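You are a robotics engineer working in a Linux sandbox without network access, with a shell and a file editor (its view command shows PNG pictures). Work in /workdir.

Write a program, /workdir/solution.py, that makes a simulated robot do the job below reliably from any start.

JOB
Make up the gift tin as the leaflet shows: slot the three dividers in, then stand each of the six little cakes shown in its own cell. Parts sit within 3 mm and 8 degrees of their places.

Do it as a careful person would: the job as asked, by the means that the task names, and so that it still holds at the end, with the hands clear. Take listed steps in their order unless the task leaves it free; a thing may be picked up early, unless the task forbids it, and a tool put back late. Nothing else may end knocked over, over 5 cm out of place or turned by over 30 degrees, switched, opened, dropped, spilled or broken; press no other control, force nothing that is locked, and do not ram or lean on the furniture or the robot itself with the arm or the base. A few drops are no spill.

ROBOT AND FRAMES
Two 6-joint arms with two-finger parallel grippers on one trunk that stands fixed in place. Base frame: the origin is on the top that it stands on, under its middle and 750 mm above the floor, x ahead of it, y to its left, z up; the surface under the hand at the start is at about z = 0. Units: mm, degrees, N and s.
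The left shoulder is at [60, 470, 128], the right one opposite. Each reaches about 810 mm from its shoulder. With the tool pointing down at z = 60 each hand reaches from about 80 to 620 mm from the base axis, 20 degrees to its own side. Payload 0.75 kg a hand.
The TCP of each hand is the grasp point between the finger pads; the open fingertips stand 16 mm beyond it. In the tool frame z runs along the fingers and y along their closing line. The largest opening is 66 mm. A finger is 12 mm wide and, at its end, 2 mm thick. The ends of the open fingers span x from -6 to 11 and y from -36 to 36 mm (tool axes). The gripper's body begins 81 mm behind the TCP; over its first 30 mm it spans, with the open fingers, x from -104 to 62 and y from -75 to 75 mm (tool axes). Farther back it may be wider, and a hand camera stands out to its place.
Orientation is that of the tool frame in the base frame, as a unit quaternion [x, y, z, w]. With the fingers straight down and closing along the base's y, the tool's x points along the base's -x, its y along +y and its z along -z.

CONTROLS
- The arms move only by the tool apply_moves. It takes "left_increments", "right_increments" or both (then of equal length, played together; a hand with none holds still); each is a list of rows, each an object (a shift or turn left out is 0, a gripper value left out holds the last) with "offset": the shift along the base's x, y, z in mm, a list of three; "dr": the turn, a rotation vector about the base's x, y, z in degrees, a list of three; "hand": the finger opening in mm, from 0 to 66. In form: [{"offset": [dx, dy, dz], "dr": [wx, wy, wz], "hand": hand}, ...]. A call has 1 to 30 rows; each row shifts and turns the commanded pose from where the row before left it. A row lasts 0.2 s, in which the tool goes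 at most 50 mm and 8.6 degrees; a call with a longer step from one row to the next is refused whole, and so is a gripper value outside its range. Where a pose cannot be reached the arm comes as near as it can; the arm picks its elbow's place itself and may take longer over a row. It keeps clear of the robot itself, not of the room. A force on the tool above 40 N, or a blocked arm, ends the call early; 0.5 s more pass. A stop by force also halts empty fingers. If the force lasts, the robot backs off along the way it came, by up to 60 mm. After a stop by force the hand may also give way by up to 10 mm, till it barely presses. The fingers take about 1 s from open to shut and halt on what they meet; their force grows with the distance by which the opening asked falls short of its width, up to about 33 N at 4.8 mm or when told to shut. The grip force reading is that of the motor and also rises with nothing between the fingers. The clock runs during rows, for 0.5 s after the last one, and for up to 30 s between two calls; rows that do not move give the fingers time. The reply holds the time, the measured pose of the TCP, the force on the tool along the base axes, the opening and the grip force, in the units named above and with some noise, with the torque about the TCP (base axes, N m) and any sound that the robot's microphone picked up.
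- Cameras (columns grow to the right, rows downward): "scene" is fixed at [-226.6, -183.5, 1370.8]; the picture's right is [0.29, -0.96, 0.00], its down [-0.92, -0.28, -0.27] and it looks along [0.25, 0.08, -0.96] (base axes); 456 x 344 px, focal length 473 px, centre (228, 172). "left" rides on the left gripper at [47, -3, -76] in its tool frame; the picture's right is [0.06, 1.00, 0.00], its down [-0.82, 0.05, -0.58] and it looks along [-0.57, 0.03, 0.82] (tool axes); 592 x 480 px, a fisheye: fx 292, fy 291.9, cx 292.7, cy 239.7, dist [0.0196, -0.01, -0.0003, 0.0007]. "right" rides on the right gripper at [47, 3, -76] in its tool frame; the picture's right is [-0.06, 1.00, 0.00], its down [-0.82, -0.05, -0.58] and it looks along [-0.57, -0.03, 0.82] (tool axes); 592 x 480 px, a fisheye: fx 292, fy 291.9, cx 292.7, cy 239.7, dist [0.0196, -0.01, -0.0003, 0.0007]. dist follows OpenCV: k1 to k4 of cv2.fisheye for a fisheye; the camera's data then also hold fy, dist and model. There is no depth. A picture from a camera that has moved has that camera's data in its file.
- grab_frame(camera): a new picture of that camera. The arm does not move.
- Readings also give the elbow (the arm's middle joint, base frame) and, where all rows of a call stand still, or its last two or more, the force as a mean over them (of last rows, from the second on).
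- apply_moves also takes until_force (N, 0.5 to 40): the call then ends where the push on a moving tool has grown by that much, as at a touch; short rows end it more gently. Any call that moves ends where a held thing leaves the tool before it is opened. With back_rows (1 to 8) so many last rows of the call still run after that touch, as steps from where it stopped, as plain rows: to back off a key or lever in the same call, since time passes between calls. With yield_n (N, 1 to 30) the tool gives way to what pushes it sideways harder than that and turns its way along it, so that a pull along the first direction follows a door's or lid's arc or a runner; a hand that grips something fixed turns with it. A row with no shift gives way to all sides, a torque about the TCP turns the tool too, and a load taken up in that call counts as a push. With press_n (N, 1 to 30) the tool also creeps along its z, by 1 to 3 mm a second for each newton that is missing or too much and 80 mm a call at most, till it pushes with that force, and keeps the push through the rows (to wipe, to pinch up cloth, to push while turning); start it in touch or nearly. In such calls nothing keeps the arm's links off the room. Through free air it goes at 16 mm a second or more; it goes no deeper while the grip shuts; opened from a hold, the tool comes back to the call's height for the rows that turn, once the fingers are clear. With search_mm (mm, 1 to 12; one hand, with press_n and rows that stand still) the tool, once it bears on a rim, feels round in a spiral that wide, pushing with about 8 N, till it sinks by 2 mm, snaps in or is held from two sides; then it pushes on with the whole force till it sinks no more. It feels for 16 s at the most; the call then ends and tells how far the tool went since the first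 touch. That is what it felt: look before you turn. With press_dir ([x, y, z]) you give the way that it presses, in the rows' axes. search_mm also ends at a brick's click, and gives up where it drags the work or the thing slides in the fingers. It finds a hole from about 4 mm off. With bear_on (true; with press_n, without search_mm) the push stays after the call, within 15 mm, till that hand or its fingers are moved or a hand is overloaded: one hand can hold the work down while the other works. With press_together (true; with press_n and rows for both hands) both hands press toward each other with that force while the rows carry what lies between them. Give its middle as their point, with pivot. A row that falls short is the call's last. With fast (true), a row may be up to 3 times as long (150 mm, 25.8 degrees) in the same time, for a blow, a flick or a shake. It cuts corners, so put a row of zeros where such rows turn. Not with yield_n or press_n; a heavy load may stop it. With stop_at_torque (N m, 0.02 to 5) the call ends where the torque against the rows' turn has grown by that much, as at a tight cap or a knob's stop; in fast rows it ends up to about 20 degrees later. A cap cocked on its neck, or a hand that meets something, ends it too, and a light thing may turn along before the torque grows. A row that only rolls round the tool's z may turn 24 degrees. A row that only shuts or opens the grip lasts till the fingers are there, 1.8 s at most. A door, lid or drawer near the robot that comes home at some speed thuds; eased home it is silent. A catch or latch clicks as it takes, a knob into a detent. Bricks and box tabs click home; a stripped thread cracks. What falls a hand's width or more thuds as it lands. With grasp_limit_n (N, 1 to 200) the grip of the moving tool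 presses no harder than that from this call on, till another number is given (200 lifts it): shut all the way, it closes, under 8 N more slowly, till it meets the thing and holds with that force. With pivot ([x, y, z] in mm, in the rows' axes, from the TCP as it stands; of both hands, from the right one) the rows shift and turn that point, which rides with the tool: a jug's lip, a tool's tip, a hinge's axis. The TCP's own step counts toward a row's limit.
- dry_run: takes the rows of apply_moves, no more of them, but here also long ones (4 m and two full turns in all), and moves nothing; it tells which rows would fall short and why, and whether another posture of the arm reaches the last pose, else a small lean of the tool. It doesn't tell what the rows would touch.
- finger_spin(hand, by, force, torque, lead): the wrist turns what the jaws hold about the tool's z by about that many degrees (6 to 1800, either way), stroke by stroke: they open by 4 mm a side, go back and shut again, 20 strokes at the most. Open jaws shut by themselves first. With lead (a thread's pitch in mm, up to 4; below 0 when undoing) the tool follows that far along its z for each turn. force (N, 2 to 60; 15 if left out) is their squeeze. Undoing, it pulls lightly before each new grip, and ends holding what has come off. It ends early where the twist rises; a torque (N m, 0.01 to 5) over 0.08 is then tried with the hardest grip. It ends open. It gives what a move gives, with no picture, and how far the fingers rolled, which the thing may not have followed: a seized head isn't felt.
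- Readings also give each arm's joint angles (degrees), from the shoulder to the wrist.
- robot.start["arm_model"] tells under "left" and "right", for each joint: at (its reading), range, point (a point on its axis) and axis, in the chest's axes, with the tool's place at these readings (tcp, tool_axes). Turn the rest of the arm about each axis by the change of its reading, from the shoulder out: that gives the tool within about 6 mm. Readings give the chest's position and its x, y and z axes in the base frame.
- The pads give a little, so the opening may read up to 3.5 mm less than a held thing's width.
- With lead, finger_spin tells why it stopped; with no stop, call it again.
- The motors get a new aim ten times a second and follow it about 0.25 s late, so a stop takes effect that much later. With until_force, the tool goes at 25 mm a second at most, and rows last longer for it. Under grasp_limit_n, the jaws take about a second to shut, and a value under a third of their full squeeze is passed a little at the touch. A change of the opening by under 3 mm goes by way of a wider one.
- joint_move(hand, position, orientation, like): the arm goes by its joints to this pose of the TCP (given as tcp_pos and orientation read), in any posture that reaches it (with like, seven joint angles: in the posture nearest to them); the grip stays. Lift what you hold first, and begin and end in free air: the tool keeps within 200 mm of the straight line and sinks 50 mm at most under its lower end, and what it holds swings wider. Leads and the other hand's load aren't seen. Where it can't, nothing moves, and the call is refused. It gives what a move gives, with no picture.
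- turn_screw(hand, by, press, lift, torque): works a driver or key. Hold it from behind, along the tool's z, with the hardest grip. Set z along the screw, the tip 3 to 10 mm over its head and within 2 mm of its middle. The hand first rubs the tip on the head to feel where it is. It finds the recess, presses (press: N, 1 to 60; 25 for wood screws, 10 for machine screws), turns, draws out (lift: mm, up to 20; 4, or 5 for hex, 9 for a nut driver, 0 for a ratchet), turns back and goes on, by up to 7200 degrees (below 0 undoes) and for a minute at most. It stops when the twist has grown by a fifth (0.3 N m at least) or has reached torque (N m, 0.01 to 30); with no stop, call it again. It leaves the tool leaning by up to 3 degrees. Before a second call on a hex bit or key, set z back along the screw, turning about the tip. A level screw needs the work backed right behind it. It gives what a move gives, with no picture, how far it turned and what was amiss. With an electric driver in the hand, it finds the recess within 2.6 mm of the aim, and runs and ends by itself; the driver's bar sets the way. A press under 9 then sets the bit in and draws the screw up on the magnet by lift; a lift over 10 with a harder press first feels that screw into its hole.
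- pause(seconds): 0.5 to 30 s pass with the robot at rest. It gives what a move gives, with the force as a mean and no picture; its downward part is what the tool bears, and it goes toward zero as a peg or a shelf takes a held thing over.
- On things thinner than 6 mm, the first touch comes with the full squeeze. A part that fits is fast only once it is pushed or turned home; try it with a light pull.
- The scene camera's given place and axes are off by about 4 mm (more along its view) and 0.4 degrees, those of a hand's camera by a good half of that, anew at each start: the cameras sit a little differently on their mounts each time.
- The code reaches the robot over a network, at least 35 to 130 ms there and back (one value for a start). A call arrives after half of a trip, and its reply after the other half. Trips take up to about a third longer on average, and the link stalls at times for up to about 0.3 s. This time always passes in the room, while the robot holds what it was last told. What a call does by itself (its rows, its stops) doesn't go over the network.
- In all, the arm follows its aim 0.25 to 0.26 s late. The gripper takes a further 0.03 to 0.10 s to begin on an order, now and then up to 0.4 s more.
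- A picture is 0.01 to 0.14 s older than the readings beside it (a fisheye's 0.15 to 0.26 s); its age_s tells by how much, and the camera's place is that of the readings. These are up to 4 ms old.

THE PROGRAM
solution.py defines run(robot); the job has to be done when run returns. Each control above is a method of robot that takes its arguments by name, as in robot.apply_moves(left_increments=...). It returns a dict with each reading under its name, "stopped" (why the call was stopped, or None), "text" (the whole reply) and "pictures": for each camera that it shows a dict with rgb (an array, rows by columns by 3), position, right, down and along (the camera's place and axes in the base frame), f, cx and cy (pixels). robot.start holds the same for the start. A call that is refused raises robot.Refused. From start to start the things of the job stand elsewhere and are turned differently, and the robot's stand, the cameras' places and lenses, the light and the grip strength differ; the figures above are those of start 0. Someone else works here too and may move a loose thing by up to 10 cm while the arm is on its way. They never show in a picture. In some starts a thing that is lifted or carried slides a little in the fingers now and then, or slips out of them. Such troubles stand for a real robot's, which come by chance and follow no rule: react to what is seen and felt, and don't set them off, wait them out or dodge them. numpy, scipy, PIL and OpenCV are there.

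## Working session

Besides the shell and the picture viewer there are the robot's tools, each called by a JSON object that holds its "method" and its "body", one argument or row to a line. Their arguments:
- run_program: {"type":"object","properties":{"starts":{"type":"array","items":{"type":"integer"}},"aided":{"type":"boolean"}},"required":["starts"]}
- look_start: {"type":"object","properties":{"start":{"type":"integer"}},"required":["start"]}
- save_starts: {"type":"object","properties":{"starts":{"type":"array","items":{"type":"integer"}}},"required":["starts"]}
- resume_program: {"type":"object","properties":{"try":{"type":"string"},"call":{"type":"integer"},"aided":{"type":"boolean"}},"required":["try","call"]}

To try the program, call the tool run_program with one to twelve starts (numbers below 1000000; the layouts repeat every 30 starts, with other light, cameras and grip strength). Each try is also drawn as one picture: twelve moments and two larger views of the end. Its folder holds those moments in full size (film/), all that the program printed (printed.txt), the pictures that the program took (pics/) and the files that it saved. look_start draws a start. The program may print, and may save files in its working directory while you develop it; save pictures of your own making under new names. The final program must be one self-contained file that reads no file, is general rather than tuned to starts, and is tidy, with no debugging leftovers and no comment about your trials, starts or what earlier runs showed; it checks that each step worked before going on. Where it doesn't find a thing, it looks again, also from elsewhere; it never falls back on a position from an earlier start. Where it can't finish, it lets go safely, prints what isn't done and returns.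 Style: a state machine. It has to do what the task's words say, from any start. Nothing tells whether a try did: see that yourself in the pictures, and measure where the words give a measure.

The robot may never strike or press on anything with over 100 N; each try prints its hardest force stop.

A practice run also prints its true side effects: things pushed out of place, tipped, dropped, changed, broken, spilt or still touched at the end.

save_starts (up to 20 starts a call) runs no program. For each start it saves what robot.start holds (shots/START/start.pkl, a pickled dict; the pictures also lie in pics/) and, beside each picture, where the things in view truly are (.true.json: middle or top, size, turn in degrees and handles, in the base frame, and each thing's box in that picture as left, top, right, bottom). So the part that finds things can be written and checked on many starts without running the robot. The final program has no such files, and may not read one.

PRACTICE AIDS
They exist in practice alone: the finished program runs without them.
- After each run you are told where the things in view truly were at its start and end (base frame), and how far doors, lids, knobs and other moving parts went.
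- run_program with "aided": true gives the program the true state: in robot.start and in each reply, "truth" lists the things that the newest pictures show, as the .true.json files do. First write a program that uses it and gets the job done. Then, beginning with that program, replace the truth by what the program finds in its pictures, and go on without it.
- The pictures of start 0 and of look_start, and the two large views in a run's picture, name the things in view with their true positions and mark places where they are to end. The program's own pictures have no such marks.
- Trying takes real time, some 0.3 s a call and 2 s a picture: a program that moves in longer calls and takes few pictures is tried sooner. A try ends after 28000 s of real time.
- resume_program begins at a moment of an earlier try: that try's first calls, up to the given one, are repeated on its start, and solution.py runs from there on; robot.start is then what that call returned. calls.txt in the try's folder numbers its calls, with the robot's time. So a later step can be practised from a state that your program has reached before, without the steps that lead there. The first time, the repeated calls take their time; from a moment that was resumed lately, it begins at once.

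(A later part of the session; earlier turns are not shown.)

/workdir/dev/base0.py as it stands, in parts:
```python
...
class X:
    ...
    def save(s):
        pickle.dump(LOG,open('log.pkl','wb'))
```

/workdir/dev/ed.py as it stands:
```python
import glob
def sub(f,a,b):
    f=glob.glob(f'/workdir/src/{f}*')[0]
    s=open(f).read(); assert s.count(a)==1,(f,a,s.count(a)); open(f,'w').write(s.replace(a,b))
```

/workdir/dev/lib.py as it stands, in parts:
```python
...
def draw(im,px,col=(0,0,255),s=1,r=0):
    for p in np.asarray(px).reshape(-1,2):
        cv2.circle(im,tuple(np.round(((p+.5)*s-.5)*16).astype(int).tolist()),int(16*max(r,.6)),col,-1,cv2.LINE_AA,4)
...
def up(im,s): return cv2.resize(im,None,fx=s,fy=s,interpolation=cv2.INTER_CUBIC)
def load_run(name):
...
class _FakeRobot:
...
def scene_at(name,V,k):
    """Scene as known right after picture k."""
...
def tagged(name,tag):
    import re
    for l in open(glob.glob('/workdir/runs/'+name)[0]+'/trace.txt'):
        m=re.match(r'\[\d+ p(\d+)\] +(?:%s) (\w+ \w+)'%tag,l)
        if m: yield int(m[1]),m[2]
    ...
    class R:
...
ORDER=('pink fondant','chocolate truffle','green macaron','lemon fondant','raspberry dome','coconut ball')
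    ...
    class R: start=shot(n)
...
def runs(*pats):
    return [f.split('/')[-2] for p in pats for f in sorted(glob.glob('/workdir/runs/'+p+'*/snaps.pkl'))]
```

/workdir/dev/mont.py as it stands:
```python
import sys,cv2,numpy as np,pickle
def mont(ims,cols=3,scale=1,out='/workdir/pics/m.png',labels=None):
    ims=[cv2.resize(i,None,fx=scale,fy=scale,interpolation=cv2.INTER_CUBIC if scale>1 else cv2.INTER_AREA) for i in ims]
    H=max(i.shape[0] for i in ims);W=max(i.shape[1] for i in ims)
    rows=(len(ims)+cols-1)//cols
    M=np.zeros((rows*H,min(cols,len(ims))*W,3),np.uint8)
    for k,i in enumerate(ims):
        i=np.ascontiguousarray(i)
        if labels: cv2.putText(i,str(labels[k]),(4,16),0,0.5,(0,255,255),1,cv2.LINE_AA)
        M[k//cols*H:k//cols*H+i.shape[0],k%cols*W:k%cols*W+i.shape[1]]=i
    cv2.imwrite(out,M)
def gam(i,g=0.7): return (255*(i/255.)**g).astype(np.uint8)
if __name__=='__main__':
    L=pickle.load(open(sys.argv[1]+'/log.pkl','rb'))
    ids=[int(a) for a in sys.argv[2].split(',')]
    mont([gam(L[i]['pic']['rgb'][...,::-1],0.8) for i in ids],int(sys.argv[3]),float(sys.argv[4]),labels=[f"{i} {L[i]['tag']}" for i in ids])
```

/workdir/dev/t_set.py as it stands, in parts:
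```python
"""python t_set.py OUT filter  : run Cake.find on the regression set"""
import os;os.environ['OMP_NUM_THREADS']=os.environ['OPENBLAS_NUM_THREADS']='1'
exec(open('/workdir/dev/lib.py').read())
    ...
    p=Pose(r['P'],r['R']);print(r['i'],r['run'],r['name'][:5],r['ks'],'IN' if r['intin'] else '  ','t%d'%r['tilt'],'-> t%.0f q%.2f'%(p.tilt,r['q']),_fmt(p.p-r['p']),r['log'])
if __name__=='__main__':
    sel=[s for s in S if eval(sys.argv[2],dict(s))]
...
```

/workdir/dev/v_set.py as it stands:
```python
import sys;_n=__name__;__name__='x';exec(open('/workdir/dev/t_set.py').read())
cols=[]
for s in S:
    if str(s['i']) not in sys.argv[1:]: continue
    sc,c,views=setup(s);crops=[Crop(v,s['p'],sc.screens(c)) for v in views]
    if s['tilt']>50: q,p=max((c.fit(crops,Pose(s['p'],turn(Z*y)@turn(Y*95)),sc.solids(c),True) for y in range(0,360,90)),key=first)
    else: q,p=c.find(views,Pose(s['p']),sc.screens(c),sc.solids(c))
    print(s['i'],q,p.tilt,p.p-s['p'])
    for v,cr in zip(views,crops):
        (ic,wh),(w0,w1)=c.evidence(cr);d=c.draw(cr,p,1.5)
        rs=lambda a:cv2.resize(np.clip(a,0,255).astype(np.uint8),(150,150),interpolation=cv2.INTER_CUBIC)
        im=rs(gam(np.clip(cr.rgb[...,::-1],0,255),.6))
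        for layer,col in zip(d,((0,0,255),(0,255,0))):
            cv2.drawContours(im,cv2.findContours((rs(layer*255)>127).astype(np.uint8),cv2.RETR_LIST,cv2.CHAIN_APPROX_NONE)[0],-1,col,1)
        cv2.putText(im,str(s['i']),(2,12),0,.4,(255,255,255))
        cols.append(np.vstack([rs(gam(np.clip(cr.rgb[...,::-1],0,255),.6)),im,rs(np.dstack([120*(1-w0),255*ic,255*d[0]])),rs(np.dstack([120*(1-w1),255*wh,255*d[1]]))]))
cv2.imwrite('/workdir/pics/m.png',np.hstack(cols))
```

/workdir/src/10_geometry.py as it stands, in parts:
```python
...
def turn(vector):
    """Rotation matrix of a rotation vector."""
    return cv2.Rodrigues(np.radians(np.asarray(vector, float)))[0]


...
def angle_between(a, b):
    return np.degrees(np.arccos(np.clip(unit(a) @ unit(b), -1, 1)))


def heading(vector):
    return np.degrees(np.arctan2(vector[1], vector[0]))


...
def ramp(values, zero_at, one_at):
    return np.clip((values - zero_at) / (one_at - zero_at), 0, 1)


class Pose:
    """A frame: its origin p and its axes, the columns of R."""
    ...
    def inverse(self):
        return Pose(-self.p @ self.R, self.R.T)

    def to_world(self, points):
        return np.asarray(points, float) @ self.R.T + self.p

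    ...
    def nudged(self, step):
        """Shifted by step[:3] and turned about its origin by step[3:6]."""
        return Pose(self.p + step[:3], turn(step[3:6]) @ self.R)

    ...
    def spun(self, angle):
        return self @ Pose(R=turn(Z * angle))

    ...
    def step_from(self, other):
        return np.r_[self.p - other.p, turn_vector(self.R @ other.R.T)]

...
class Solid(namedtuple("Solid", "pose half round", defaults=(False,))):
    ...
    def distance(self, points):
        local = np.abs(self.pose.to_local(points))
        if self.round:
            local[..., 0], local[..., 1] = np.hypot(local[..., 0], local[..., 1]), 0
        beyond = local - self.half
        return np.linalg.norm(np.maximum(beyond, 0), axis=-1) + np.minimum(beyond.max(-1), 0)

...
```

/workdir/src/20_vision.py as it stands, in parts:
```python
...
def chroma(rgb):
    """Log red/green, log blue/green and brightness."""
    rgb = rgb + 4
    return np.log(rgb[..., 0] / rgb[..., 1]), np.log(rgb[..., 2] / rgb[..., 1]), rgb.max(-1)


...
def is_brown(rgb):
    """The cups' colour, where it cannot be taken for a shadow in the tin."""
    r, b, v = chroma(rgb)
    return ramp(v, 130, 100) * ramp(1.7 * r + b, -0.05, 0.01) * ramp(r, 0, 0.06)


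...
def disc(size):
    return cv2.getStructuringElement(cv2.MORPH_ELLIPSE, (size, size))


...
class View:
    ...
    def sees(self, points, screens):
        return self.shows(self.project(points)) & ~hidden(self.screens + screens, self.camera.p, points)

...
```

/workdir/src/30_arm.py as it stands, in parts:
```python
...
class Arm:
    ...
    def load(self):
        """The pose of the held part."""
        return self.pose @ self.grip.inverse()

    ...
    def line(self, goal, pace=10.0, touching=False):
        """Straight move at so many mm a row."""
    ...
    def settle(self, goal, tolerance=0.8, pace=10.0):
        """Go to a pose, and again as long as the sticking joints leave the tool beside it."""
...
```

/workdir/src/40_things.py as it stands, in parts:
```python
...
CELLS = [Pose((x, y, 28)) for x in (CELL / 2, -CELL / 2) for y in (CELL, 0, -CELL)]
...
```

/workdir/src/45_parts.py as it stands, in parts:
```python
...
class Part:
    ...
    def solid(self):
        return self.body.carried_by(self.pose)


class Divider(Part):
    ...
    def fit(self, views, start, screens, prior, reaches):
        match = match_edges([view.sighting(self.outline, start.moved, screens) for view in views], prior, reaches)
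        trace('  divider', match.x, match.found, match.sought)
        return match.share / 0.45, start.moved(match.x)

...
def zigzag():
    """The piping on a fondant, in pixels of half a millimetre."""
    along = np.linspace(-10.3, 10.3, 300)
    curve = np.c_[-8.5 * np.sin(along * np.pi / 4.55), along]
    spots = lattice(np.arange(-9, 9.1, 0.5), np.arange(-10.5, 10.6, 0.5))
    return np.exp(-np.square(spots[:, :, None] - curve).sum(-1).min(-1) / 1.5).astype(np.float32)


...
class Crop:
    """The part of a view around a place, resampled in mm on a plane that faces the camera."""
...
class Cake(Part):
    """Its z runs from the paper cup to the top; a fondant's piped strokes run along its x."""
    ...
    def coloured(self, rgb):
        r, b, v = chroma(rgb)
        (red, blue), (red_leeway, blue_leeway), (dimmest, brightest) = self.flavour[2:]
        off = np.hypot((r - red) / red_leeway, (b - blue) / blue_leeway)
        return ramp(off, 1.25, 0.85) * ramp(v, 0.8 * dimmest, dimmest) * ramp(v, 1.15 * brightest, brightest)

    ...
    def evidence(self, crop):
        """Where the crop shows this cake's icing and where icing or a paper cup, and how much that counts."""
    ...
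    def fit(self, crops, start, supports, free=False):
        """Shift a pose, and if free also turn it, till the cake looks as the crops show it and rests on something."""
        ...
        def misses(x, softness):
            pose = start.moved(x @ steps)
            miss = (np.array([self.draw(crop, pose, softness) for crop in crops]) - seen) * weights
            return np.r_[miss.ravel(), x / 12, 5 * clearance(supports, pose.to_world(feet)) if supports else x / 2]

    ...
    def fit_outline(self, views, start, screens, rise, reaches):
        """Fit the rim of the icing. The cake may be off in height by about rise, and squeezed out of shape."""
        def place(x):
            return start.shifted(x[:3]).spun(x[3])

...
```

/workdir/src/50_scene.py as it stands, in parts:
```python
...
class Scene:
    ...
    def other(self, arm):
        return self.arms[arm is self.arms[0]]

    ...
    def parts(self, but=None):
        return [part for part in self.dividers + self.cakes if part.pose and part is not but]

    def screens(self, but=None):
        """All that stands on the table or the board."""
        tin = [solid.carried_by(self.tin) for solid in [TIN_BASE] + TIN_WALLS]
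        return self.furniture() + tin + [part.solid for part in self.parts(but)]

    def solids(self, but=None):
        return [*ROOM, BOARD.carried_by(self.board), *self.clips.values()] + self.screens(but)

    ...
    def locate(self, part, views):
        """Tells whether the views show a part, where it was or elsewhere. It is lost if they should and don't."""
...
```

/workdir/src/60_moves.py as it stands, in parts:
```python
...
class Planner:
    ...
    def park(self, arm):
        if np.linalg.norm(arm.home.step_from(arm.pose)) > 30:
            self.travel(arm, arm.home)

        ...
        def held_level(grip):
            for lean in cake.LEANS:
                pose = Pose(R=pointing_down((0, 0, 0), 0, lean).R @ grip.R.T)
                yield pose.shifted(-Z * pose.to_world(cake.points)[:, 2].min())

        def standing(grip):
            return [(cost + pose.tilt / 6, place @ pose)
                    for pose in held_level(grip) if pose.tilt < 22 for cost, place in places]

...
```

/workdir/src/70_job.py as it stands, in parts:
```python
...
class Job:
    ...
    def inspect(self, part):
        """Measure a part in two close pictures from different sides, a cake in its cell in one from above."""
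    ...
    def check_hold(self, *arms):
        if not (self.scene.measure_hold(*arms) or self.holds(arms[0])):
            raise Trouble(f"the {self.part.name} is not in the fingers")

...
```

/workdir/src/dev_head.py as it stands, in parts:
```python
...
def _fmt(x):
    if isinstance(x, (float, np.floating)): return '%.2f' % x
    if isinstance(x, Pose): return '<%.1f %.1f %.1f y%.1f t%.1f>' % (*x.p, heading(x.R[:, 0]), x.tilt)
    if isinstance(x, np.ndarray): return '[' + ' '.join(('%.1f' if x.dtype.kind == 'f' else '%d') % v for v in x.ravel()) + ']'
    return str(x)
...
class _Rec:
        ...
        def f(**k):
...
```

```bash
cd /workdir/dev && cat > e.py <<'E'
from ed import sub
sub('30','goal.p[2] + 8:','goal.p[2] + 12:')
sub('45','self.placed = self.was_placed = False','self.placed = self.handled = False')
sub('45','good_fit=1.9, fair_fit=2.3','good_fit=1.8, fair_fit=2.1')
sub('50','[self.tin @ part.place] if part.was_placed else []','[self.tin @ part.place] if part.handled else []')
sub('70','        part.pose, part.was_placed = self.goal, self.plan.in_tin\n','        part.pose = self.goal\n')
sub('70','''        self.checked = False
        self.planner.park(scene.other(arm))''','''        self.planner.park(scene.other(arm))''')
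sub('70','''        arm.settle(part.pose @ grip, 1.2, 6)
''','''        self.checked, part.handled = False, True
        arm.settle(part.pose @ grip, 1.2, 6)
''')
sub('70','''            arm.settle(self.goal @ offset @ arm.grip)
            self.check_hold(*arms)
''','''            grip = arm.grip
            arm.settle(self.goal @ offset @ grip)
            self.check_hold(*arms)
''')
sub('70','''tolerance + 0.2 * attempt:
                return
''','''tolerance + 0.2 * attempt:
                return
            if attempt:  # half a correction, or the hand may swing to and fro
                arm.grip = grip.nudged(arm.grip.step_from(grip) / 2)
''')
sub('45','''        icing = cv2.morphologyEx((self.coloured(view.smooth) * view.usable > 0.5).astype(np.uint8), cv2.MORPH_OPEN, disc(3))
        _, _, stats, centres = cv2.connectedComponentsWithStats(cv2.morphologyEx(icing, cv2.MORPH_CLOSE, disc(7)))
''','''        """A cake that has been handled may have fallen on its head, and show nothing but its cup."""
        likely = np.maximum(self.coloured(view.smooth), self.handled and is_brown(view.smooth))
        blobs = cv2.morphologyEx((likely * view.usable > 0.5).astype(np.uint8), cv2.MORPH_OPEN, disc(3))
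        _, _, stats, centres = cv2.connectedComponentsWithStats(cv2.morphologyEx(blobs, cv2.MORPH_CLOSE, disc(7)))
''')
sub('45','''        iced = (drawn * seen)[:, 0].sum() / (drawn[:, 0].sum() + 10)
        return (1 - np.square(misses(x, 1.5)).sum() / (drawn.sum() + 1)) * min(2 * iced, 1) / 0.7, pose
''','''        iced, whole = (drawn * seen).sum((0, 2, 3)) / (drawn.sum((0, 2, 3)) + 10)
        agreement = 1 - np.square(misses(x, 1.5)).sum() / (drawn.sum() + 1)
        return agreement * min(2 * (whole if self.handled else iced), 1) / 0.7, pose
''')
sub('45','''        quality += 0.043  # in doubt''','''        quality += 0.08 if self.placed else 0.043  # in doubt''')
sub('45','''            lying = [Pose(start.p, turn(Z * yaw) @ turn(Y * 95)) for yaw in range(0, 360, 90)]
            fits += [self.fit(crops, guess, supports, free=True) for guess in [pose] + lying]
''','''            tipped = [turn(Z * yaw) @ turn(Y * 95) for yaw in range(0, 360, 90)] + [turn(Y * 180)] * self.handled
            fits += [self.fit(crops, guess, supports, free=True) for guess in [pose] + [Pose(start.p, R) for R in tipped]]
''')
sub('45','''        plain = np.clip(whole''','''        if self.square:  # its flat top may mirror the lamp
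            murky = np.maximum(murky, self.coloured(np.maximum(crop.rgb - GLARE, 0)) * ramp(brightness, 100, 120))
        plain = np.clip(whole''')
sub('45','''ZIGZAG = zigzag()
''','''ZIGZAG = zigzag()
GLARE = np.float32([38, 43, 44])
''')
sub('70','''        while not (part.pose and self.inspect(part)):''','''        in_vain = []
        while not (part.pose and self.inspect(part, in_vain)):''')
sub('70','''    def inspect(self, part):
        """Measure a part in two close pictures from different sides, a cake in its cell in one from above."""
''','''    def inspect(self, part, in_vain):
        """Measure a part in two close pictures from different sides, a cake in its cell in one from above.

        Pictures that fail to show it are added to in_vain, and their sides are shunned from then on.
        """
''')
sub('70','and part.pose.tilt < 1 else 25','and part.pose.tilt < 1 and not in_vain else 25')
sub('70','45, 0) for view in views)','45, 0) for view in views + in_vain)')
sub('70','''        part.pose = None
        return False
''','''        part.pose = None
        in_vain += views[-1:]
        return False
''')
sub('60','''        def standing(grip):
            return [(cost + pose.tilt / 6, place @ pose)
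                    for pose in held_level(grip) if pose.tilt < 22 for cost, place in places]

        def lying(grip):
            return [(cost, place.spun(-heading(pose.R[:, 2])) @ pose)
                    for pose in held_level(grip) if abs(pose.tilt - cake.pose.tilt) < 8 for cost, place in beds]
''','''        def standing(grip):
            return [(cost + pose.tilt / 6, place @ pose)
                    for pose in held_level(grip) if pose.tilt < 22 for cost, place in places]

        def lying(grip):
            return [(cost + 20 * (pose.tilt > 125), place.spun(-heading(pose.R[:, 2])) @ pose) for pose in held_level(grip)
                    if abs(pose.tilt - cake.pose.tilt) < 8 or abs(pose.tilt - 100) < 12 for cost, place in beds]
''')
E
python e.py; sed -i 's/^    return sc,sc.by\[s\[.name.\]\],/    sc.by[s["name"]].handled=bool(s["intin"]);sc.by[s["name"]].placed=False\n&/' t_set.py; time python t_set.py a "intin or 'fondant' in name" | cut -c1-170
```

```text
30 022_start8 cocon [119, 120] IN t0 -> t0 q0.97 [-0.4 -0.2 -0.9]  2 0.676/0 0.647/8 0.599/96 0.555/76 0.561/85 0.556/93 0.530/94
60 024_start14 pink  [55, 56]    t102 -> t0 q1.22 [-2.1 -0.5 -0.2]  2 0.856/0 -0.297/32 0.586/94 0.709/82 0.856/70 0.831/110
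361 032_start22 choco [81, 82] IN t76 -> t77 q1.33 [3.0 0.7 0.2]  2 0.845/0 0.855/27 0.788/43 0.829/48 0.931/77 0.809/65 0.733/115
362 032_start22 choco [87] IN t73 -> t35 q1.32 [1.7 0.8 2.8]  1 0.892/0 0.927/35 0.854/30 0.702/96 0.848/91 0.865/40 0.619/122
367 032_start22 lemon [133, 134]    t22 -> t0 q1.36 [-2.4 -1.3 -2.4]  2 0.954/0 0.952/9 0.819/78 0.805/66 0.799/82 0.728/68
372 032_start22 lemon [166, 167] IN t0 -> t3 q1.25 [2.2 0.7 4.3]  2 0.872/0 0.877/3 0.723/51 0.668/86 0.847/84 0.702/88 0.447/145
406 032_start25 choco [58, 59] IN t99 -> t94 q1.29 [1.6 -2.6 0.5]  2 0.845/0 0.826/9 0.741/76 0.905/94 0.892/96 0.709/71 0.757/135
407 032_start25 choco [61, 62] IN t99 -> t96 q1.30 [1.8 -2.5 0.3]  2 0.855/0 0.836/9 0.705/76 0.908/96 0.897/96 0.733/63 0.643/151
408 032_start25 choco [64, 65] IN t99 -> t92 q1.29 [1.7 -2.5 0.7]  2 0.861/0 0.841/10 0.730/76 0.905/92 0.899/94 0.728/64 0.714/142
411 032_start25 lemon [115, 116] IN t0 -> t0 q1.08 [0.3 -0.4 -0.1]  2 0.753/0 0.728/16 0.600/86 0.693/102 0.672/70 0.507/70 0.255/158
in tin 0 tipped 0: 65 err [0.64 1.2  2.49] q [1.28 1.41 1.44] t 0.3
in tin 0 tipped 1: 7 err [0.95 2.79 3.67] q [1.22 1.29 1.37] t 0.4
in tin 1 tipped 0: 188 err [1.05 1.36 4.89] q [0.97 1.29 1.42] t 0.2
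in tin 1 tipped 1: 11 err [2.67 3.11 3.38] q [1.24 1.25 1.27] t 0.7
real	0m48.355s
user	1m32.111s
sys	0m1.030s
```

```bash
cd /workdir/dev && cp ../src/45_parts.py /tmp/45.bak && sed -i 's/if self.square:  # its flat/if 0:  # its flat/' ../src/45_parts.py && python t_set.py b "'fondant' in name" | cut -c1-170; cp /tmp/45.bak ../src/45_parts.py; python v_set.py 30 60 367 372
```

```text
367 032_start22 lemon [133, 134]    t22 -> t0 q1.35 [-2.4 -1.3 -2.5]  2 0.946/0 0.940/14 0.779/84 0.796/72 0.779/82 0.736/69
372 032_start22 lemon [166, 167] IN t0 -> t3 q1.25 [2.2 0.7 4.3]  2 0.871/0 0.876/3 0.719/52 0.634/89 0.845/82 0.761/72 0.443/145
411 032_start25 lemon [115, 116] IN t0 -> t0 q1.05 [0.3 -0.4 -0.1]  2 0.732/0 0.704/17 0.651/54 0.679/102 0.641/73 0.489/70 0.164/165
in tin 0 tipped 0: 65 err [0.65 1.2  2.49] q [1.27 1.41 1.43] t 0.3
in tin 0 tipped 1: 7 err [0.81 2.54 3.67] q [1.33 1.33 1.36] t 0.6
in tin 1 tipped 0: 74 err [0.54 1.16 4.89] q [1.05 1.36 1.41] t 0.2
in tin 1 tipped 1: 1 err [2.21 2.21 2.21] q [1.25 1.25 1.25] t 0.5
30 0.9767615073188073 0.00011459665254114654 [-0.48 -0.13 -0.86]
60 1.3408901554085173 98.2910139506128 [-1.1  -0.29  0.39]
367 1.3628970818896773 0.00011459665254114654 [-2.44 -1.19 -2.4 ]
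372 1.2661184100950138 4.611349296287452 [2.06 0.81 4.7 ]
```

View /workdir/pics/m.png

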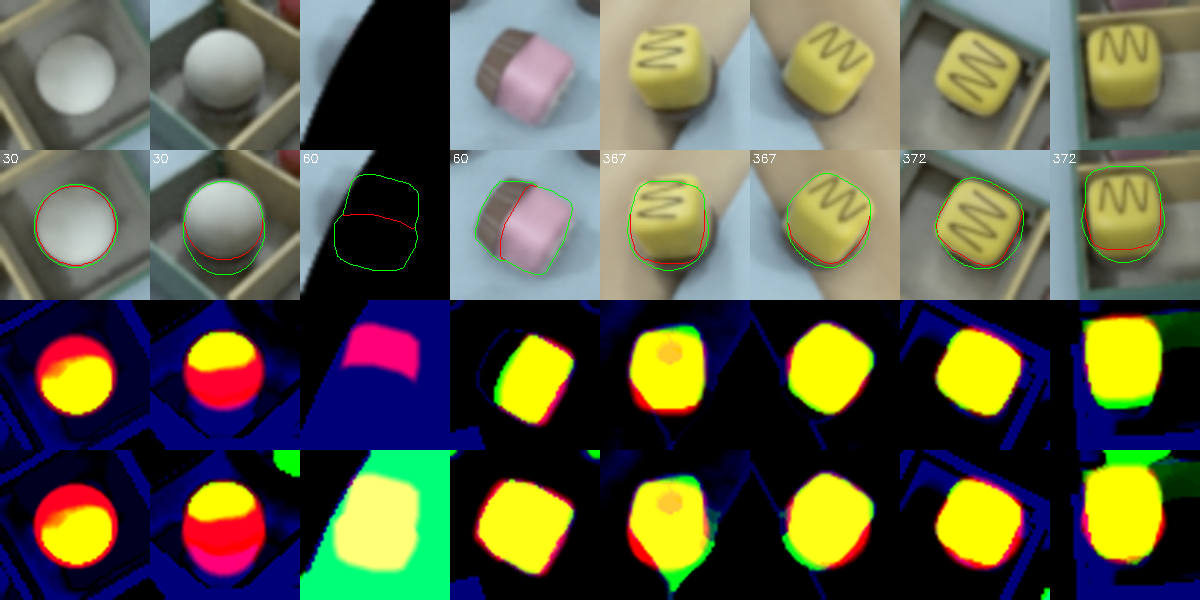

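```bash
cd /workdir/dev && cat > e.py <<'E'
from ed import sub
sub('45','min(2 * (whole if self.handled else iced), 1)','min(max(2 * iced, 3 * whole * self.handled), 1)')
sub('45','''            tipped = [turn(Z * yaw) @ turn(Y * 95) for yaw in range(0, 360, 90)] + [turn(Y * 180)] * self.handled
''','''            tipped = [turn(Z * yaw) @ turn(Y * 95) for yaw in range(0, 360, 60)]
            tipped += [start.R] * int(start.tilt > 5) + [turn(Y * 180)] * self.handled
''')
E
python e.py; cat mkset.py | head -30; for m in 0.4 0.55; do sed -i "s/[0-9.]* \* shaded \* is_lining/$m * shaded * is_lining/" ../src/45_parts.py; python t_set.py c$m "'coco' in name and intin or i==60" | cut -c1-190; python - <<E
import pickle,numpy as np
R=[r for r in pickle.load(open('/tmp/c$m.pkl','rb')) if r['tilt']<3]
M=[(lambda v:v[0]-max(v[1:]+[0]))([float(x.split('/')[0]) for x in r['log'].split()[1:]]) for r in R]
print('margins',np.sort(M)[:6].round(3))
E
done
```

```text
"""Regression set: the last two FIND views before each CHECK_FIT (or the first two of a tipped cake in the tin)."""
exec(open('/workdir/dev/lib.py').read())
import re,os
S=[]
for path in sorted(glob.glob('/workdir/runs/0[23]*')):
    run=path.split('/')[-1]
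    if run<'022' or not os.path.exists(path+'/snaps.pkl'): continue
    tr=open(path+'/trace.txt').read().split('\n')
    if not any('STATE PREPARE' in l for l in tr[:4]): continue
    calls,_=pickle.load(open(path+'/calls.pkl','rb'));snaps=pickle.load(open(path+'/snaps.pkl','rb'))
    G={};wreck=False
    for l in tr:
        m=re.match(r'\[(\d+) p(\d+)\] +(.*)',l)
        if not m: continue
        s=re.match(r'STATE (\w+) (.*)',m[3])
        if s: state,part=s[1],s[2]
        if m[3].startswith('look') and state=='FIND' and 'divider' not in part:
            k,i=int(m[2]),int(m[1]);T=truth_upto(calls,i);t=T.get(part) or T.get(part+' cake')
            if not t or T['long divider']['centre'][2]!=25 or T['short divider']['centre'][2]!=25: break
            b=T['blue pastry board'];p=Pose(*snaps[k]['board']).to_world(np.subtract(t['centre'],b['centre'])*(1,1,0))+Z*t['centre'][2]
            d=np.subtract(t['centre'],T['gift tin']['centre']);intin=abs(d[0])<70 and abs(d[1])<100
            if math.dist(snaps[k]['tool'][0],p)<175: G.setdefault((part,tuple(t['centre']),t['yaw'],t['tilt']),[p,intin,[]])[2].append(k)
    for (part,c,yaw,tilt),(p,intin,ks) in G.items():
        for j in range(0,min(len(ks),6 if tilt>3 else 2),2):
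            if j==0 or len(ks[j:j+2])==2: S.append(dict(run=run,name=part,p=p,yaw=yaw,tilt=tilt,intin=intin,ks=ks[j:j+2]))
pickle.dump(S,open('/workdir/dev/set.pkl','wb'))
print(len(S),Counter((s['intin'],s['tilt']>3) for s in S))
30 022_start8 cocon [119, 120] IN t0 -> t0 q1.10 [-0.4 -0.2 -0.9]  2 0.772/0 0.755/8 0.751/96 0.694/93 0.738/80 0.725/85 0.709/90 0.748/92 0.680/94
in tin 0 tipped 1: 1 err [1.22 1.22 1.22] q [1.23 1.23 1.23] t 0.5
in tin 1 tipped 0: 25 err [1.24 1.4  1.5 ] q [1.1  1.25 1.29] t 0.4
in tin 1 tipped 1: 1 err [2.32 2.32 2.32] q [1.25 1.25 1.25] t 0.5
margins [0.017 0.02  0.023 0.027 0.033 0.033]
in tin 0 tipped 1: 1 err [1.22 1.22 1.22] q [1.23 1.23 1.23] t 0.4
in tin 1 tipped 0: 25 err [1.21 1.37 1.46] q [1.2  1.33 1.36] t 0.4
in tin 1 tipped 1: 1 err [1.74 1.74 1.74] q [1.29 1.29 1.29] t 0.5
margins [0.024 0.033 0.033 0.034 0.042 0.044]
```

```bash
cd /workdir/dev && cat > t_empty.py <<'E'
import os;os.environ['OMP_NUM_THREADS']=os.environ['OPENBLAS_NUM_THREADS']='1'
exec(open("/workdir/dev/lib.py").read())
import multiprocessing as mp
def one(name):
    calls,V=load_run(name);out=[]
    ks=[k for k,n in tagged(name,'MISFIT') if n!='coconut ball' and 'divider' not in n][1::3][:4]
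    for k in ks:
      for n in sys.argv[1:]:
        sc=scene_at(name,V,k);p=sc.by[n];real=p.pose
        if not real or p.placed: continue
        ghost=Cake(n);ghost.handled=True;ghost.place=CELLS[ORDER.index(n)];Q=[];f=ghost.find
        ghost.find=lambda *a:(Q.append(f(*a)),Q[-1])[1]
        t=time.process_time();seen=sc.locate(ghost,[V[k]])
        Q=[(q,P) for q,P in Q if all(np.median(o.solid.distance(P.to_world(p.points)))>3 for o in sc.parts())]
        if Q: q,P=max(Q,key=first);out.append((round(q,2),name,k,n[:5],_fmt(sc.tin.inverse()@P),len(Q),round(time.process_time()-t,1)))
    return out
if __name__=='__main__':
    with mp.Pool(2) as pool: out=sum(pool.map(one,runs('033','031','028')),[])
    out.sort(reverse=True);print(len(out),'time',np.percentile([o[-1] for o in out],[50,100]))
    for o in out[:10]: print(*o)
E
time python t_empty.py 'coconut ball' 'raspberry dome'
```

```text
96 time [0.5 2.4]
1.29 033_start28 51 raspb <-210.4 -27.7 29.3 y-50.2 t119.4> 2 0.7
1.28 033_start3 65 cocon <-20.8 -75.6 28.0 y-0.1 t0.0> 2 0.8
1.27 033_start28 51 cocon <-208.7 -30.2 31.0 y-58.7 t114.3> 2 0.7
1.23 028_start3 65 cocon <47.1 -93.7 57.1 y-3.4 t28.2> 2 0.8
1.2 028_start8 98 raspb <-132.9 -206.4 29.1 y0.7 t0.0> 1 0.4
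1.19 031_start18 64 cocon <43.3 -69.8 28.1 y-0.5 t0.0> 2 0.8
1.19 031_start15 55 raspb <-238.2 -70.2 33.9 y8.9 t121.3> 2 0.8
1.17 031_start15 55 cocon <-235.9 -69.9 35.2 y12.5 t118.6> 4 1.5
1.14 033_start25 78 cocon <-38.0 -75.0 28.0 y-0.3 t0.0> 2 0.7
1.14 033_start25 54 cocon <-22.4 65.0 28.0 y-0.4 t0.0> 2 0.9
real	0m41.066s
user	1m15.752s
sys	0m0.481s
```

```bash
cd /workdir/dev && cat > v.py <<'E'
exec(open("/workdir/dev/lib.py").read())
ims=[]
for name,k,n,loc in (('033_start28',51,4,(-210,-28,29)),('028_start8',98,4,(-133,-206,29)),('031_start15',55,4,(-238,-70,34)),('033_start3',65,5,(-21,-76,28)),('028_start3',65,5,(47,-94,57)),('031_start18',64,5,(43,-70,28)),('033_start25',78,5,(-38,-75,28)),('033_start25',54,5,(-22,65,28))):
    calls,V=load_run(name)
    sc=scene_at(name,V,k);p=sc.by[ORDER[n]];P=sc.tin@Pose(loc);c=Crop(V[k],P.p,sc.screens(p))
    (i,w),(w0,w1)=p.evidence(c);d=p.draw(c,P,1.5)
    m=(d[0]>.5)&(c.open);print(name,k,np.percentile(c.rgb[m].max(1),[10,50,95]),np.median(chroma(c.rgb[m])[:2],1))
    ims.append(up(np.vstack([gam(c.rgb[...,::-1].clip(0,255),.7),np.dstack([120*(1-w0),255*i,255*d[0]]),np.dstack([120*(1-w1).clip(0),255*w,255*d[1]])]).astype(np.uint8),3))
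mont(ims,8)
R=pickle.load(open('/tmp/c0.4.pkl','rb'));o=[]
for r in R[:]:
    if 'coco' not in r['name']: continue
    calls,V=load_run(r['run']);k=r['ks'][0];sc=scene_at(r['run'],V,k);p=sc.by[r['name']];P=Pose(r['P'],r['R']);c=Crop(V[k],P.p,sc.screens(p));d=p.draw(c,P,1.5);m=(d[0]>.5)&(c.open)
    o.append(np.percentile(c.rgb[m].max(1),[10,50,95]))
print(np.sort(o,0).T.round())
E
python v.py
```

```text
033_start28 51 [15.7  33.77 79.84] [ 0.36 -0.28]
028_start8 98 [ 30.24  91.83 141.14] [1.  0.1]
031_start15 55 [18.34 43.8  81.31] [ 0.33 -0.27]
033_start3 65 [103.1  135.96 152.85] [-0.05 -0.08]
028_start3 65 [ 41.98 120.17 146.25] [-0.06 -0.07]
031_start18 64 [118.7  137.98 147.63] [-0.07 -0.08]
033_start25 78 [108.94 127.29 147.5 ] [-0.06 -0.09]
033_start25 54 [114.77 144.3  153.73] [-0.05 -0.08]
[[ 87.  92.  92.  94.  94.  94.  99. 100. 100. 102. 104. 104. 105. 105. 105. 106. 107. 108. 108. 108. 109. 109. 109. 110. 112. 116.]
 [137. 138. 138. 145. 151. 152. 154. 156. 162. 163. 168. 171. 172. 174. 176. 177. 177. 178. 178. 179. 180. 181. 182. 182. 182. 183.]
 [178. 179. 183. 185. 187. 187. 190. 192. 193. 194. 206. 209. 209. 210. 211. 211. 212. 212. 213. 214. 214. 217. 217. 219. 222. 225.]]
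```

View /workdir/pics/m.png

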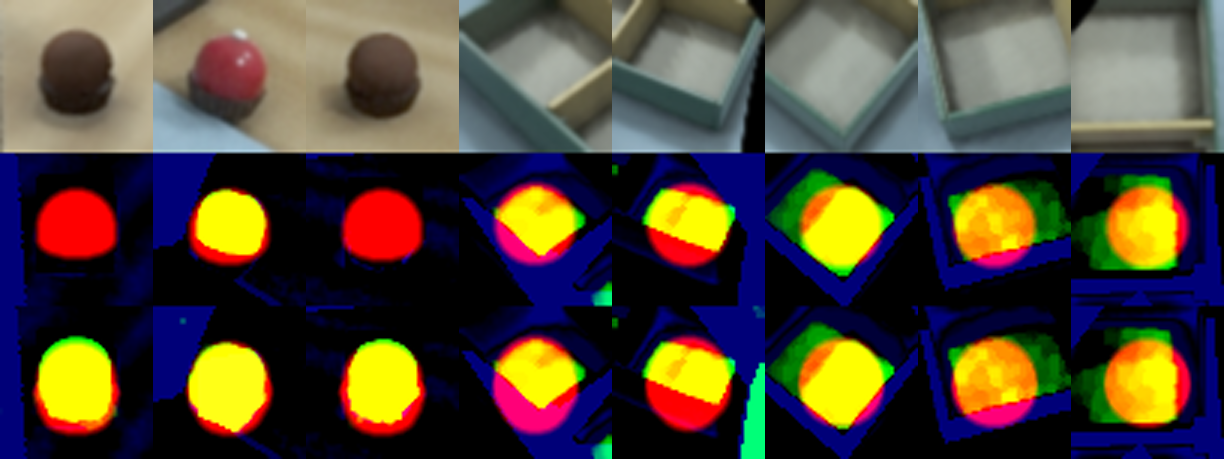

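```bash
cd /workdir/dev && cat > t_coco.py <<'E'
import os;os.environ['OMP_NUM_THREADS']=os.environ['OPENBLAS_NUM_THREADS']='1'
exec(open("/workdir/dev/lib.py").read())
import multiprocessing as mp
def one(name):
    calls,V=load_run(name);out=[];S=pickle.load(open(f'/workdir/runs/{name}/snaps.pkl','rb'));n='coconut ball'
    for j,k in enumerate(S):
        if S[k]['held']: continue
        sc=scene_at(name,V,k);p=sc.by[n];v=V[k];p.handled=True;p.placed=False
        if not p.pose: continue
        C=[(1,p.pose)]+[(0,sc.tin@c) for i,c in enumerate(CELLS) if (i+j)%4==0 and all(not o.pose or math.dist(o.pose.p,(sc.tin@c).p)>30 for o in sc.cakes)]
        for real,P in C:
            scr=sc.screens(p)
            if math.dist(v.camera.p,P.p)>330 or v.sees(P.to_world(p.points),scr).mean()<.6: continue
            c=Crop(v,P.p,scr)
            if c.cluttered[25,25]==0: continue
            q,P=p.fit([c],Pose(P.p),sc.solids(p));d=p.draw(c,P,1.5);m=(d[0]>.5)&c.open
            if m.sum()<50: continue
            b=c.rgb[m].max(1);o=p.fit_outline([v],P,scr,.2,(7,4,3))[0]
            out.append((real,q,*np.percentile(b,[50,97]),o,math.dist(v.camera.p,P.p),angle_between(v.camera.p-P.p,Z),int(name[:3]),int(name[9:]),k))
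        del V[k]
    return out
if __name__=='__main__':
    with mp.Pool(2) as pool: D=np.array(sum(pool.map(one,runs('033','031','02[2478]')),[]))
    np.save('/tmp/coco.npy',D);T,F=D[D[:,0]==1],D[D[:,0]==0]
    print(len(T),len(F),'true q',np.percentile(T[:,1],[0,3,10,50]),'false q',np.percentile(F[:,1],[50,90,97,100]),(F[:,1]>1).mean(),(T[:,1]<1).mean())
    im=np.full((420,1260,3),255,np.uint8)
    for A,c in((F,(0,0,255)),(T,(0,150,0))):
        y=410-A[:,1].clip(0)*270
        draw(im,np.c_[(A[:,3]-80)*2,y],c,r=2);draw(im,np.c_[430+A[:,4]*120,y],c,r=2);draw(im,np.c_[850+(A[:,3]/A[:,2]-1)*500,y],c,r=2)
    cv2.line(im,(0,140),(1260,140),(0,0,0));cv2.line(im,(170,0),(170,420),(0,0,0));cv2.line(im,(550,0),(550,420),(0,0,0))
    cv2.imwrite('/workdir/pics/m.png',im)
E
time python t_coco.py
```

```text
187 1108 true q [-1.96  0.34  0.91  1.26] false q [0.1  1.02 1.17 1.3 ] 0.11101083032490974 0.20855614973262032
real	2m10.342s
user	4m2.483s
sys	0m7.490s
```

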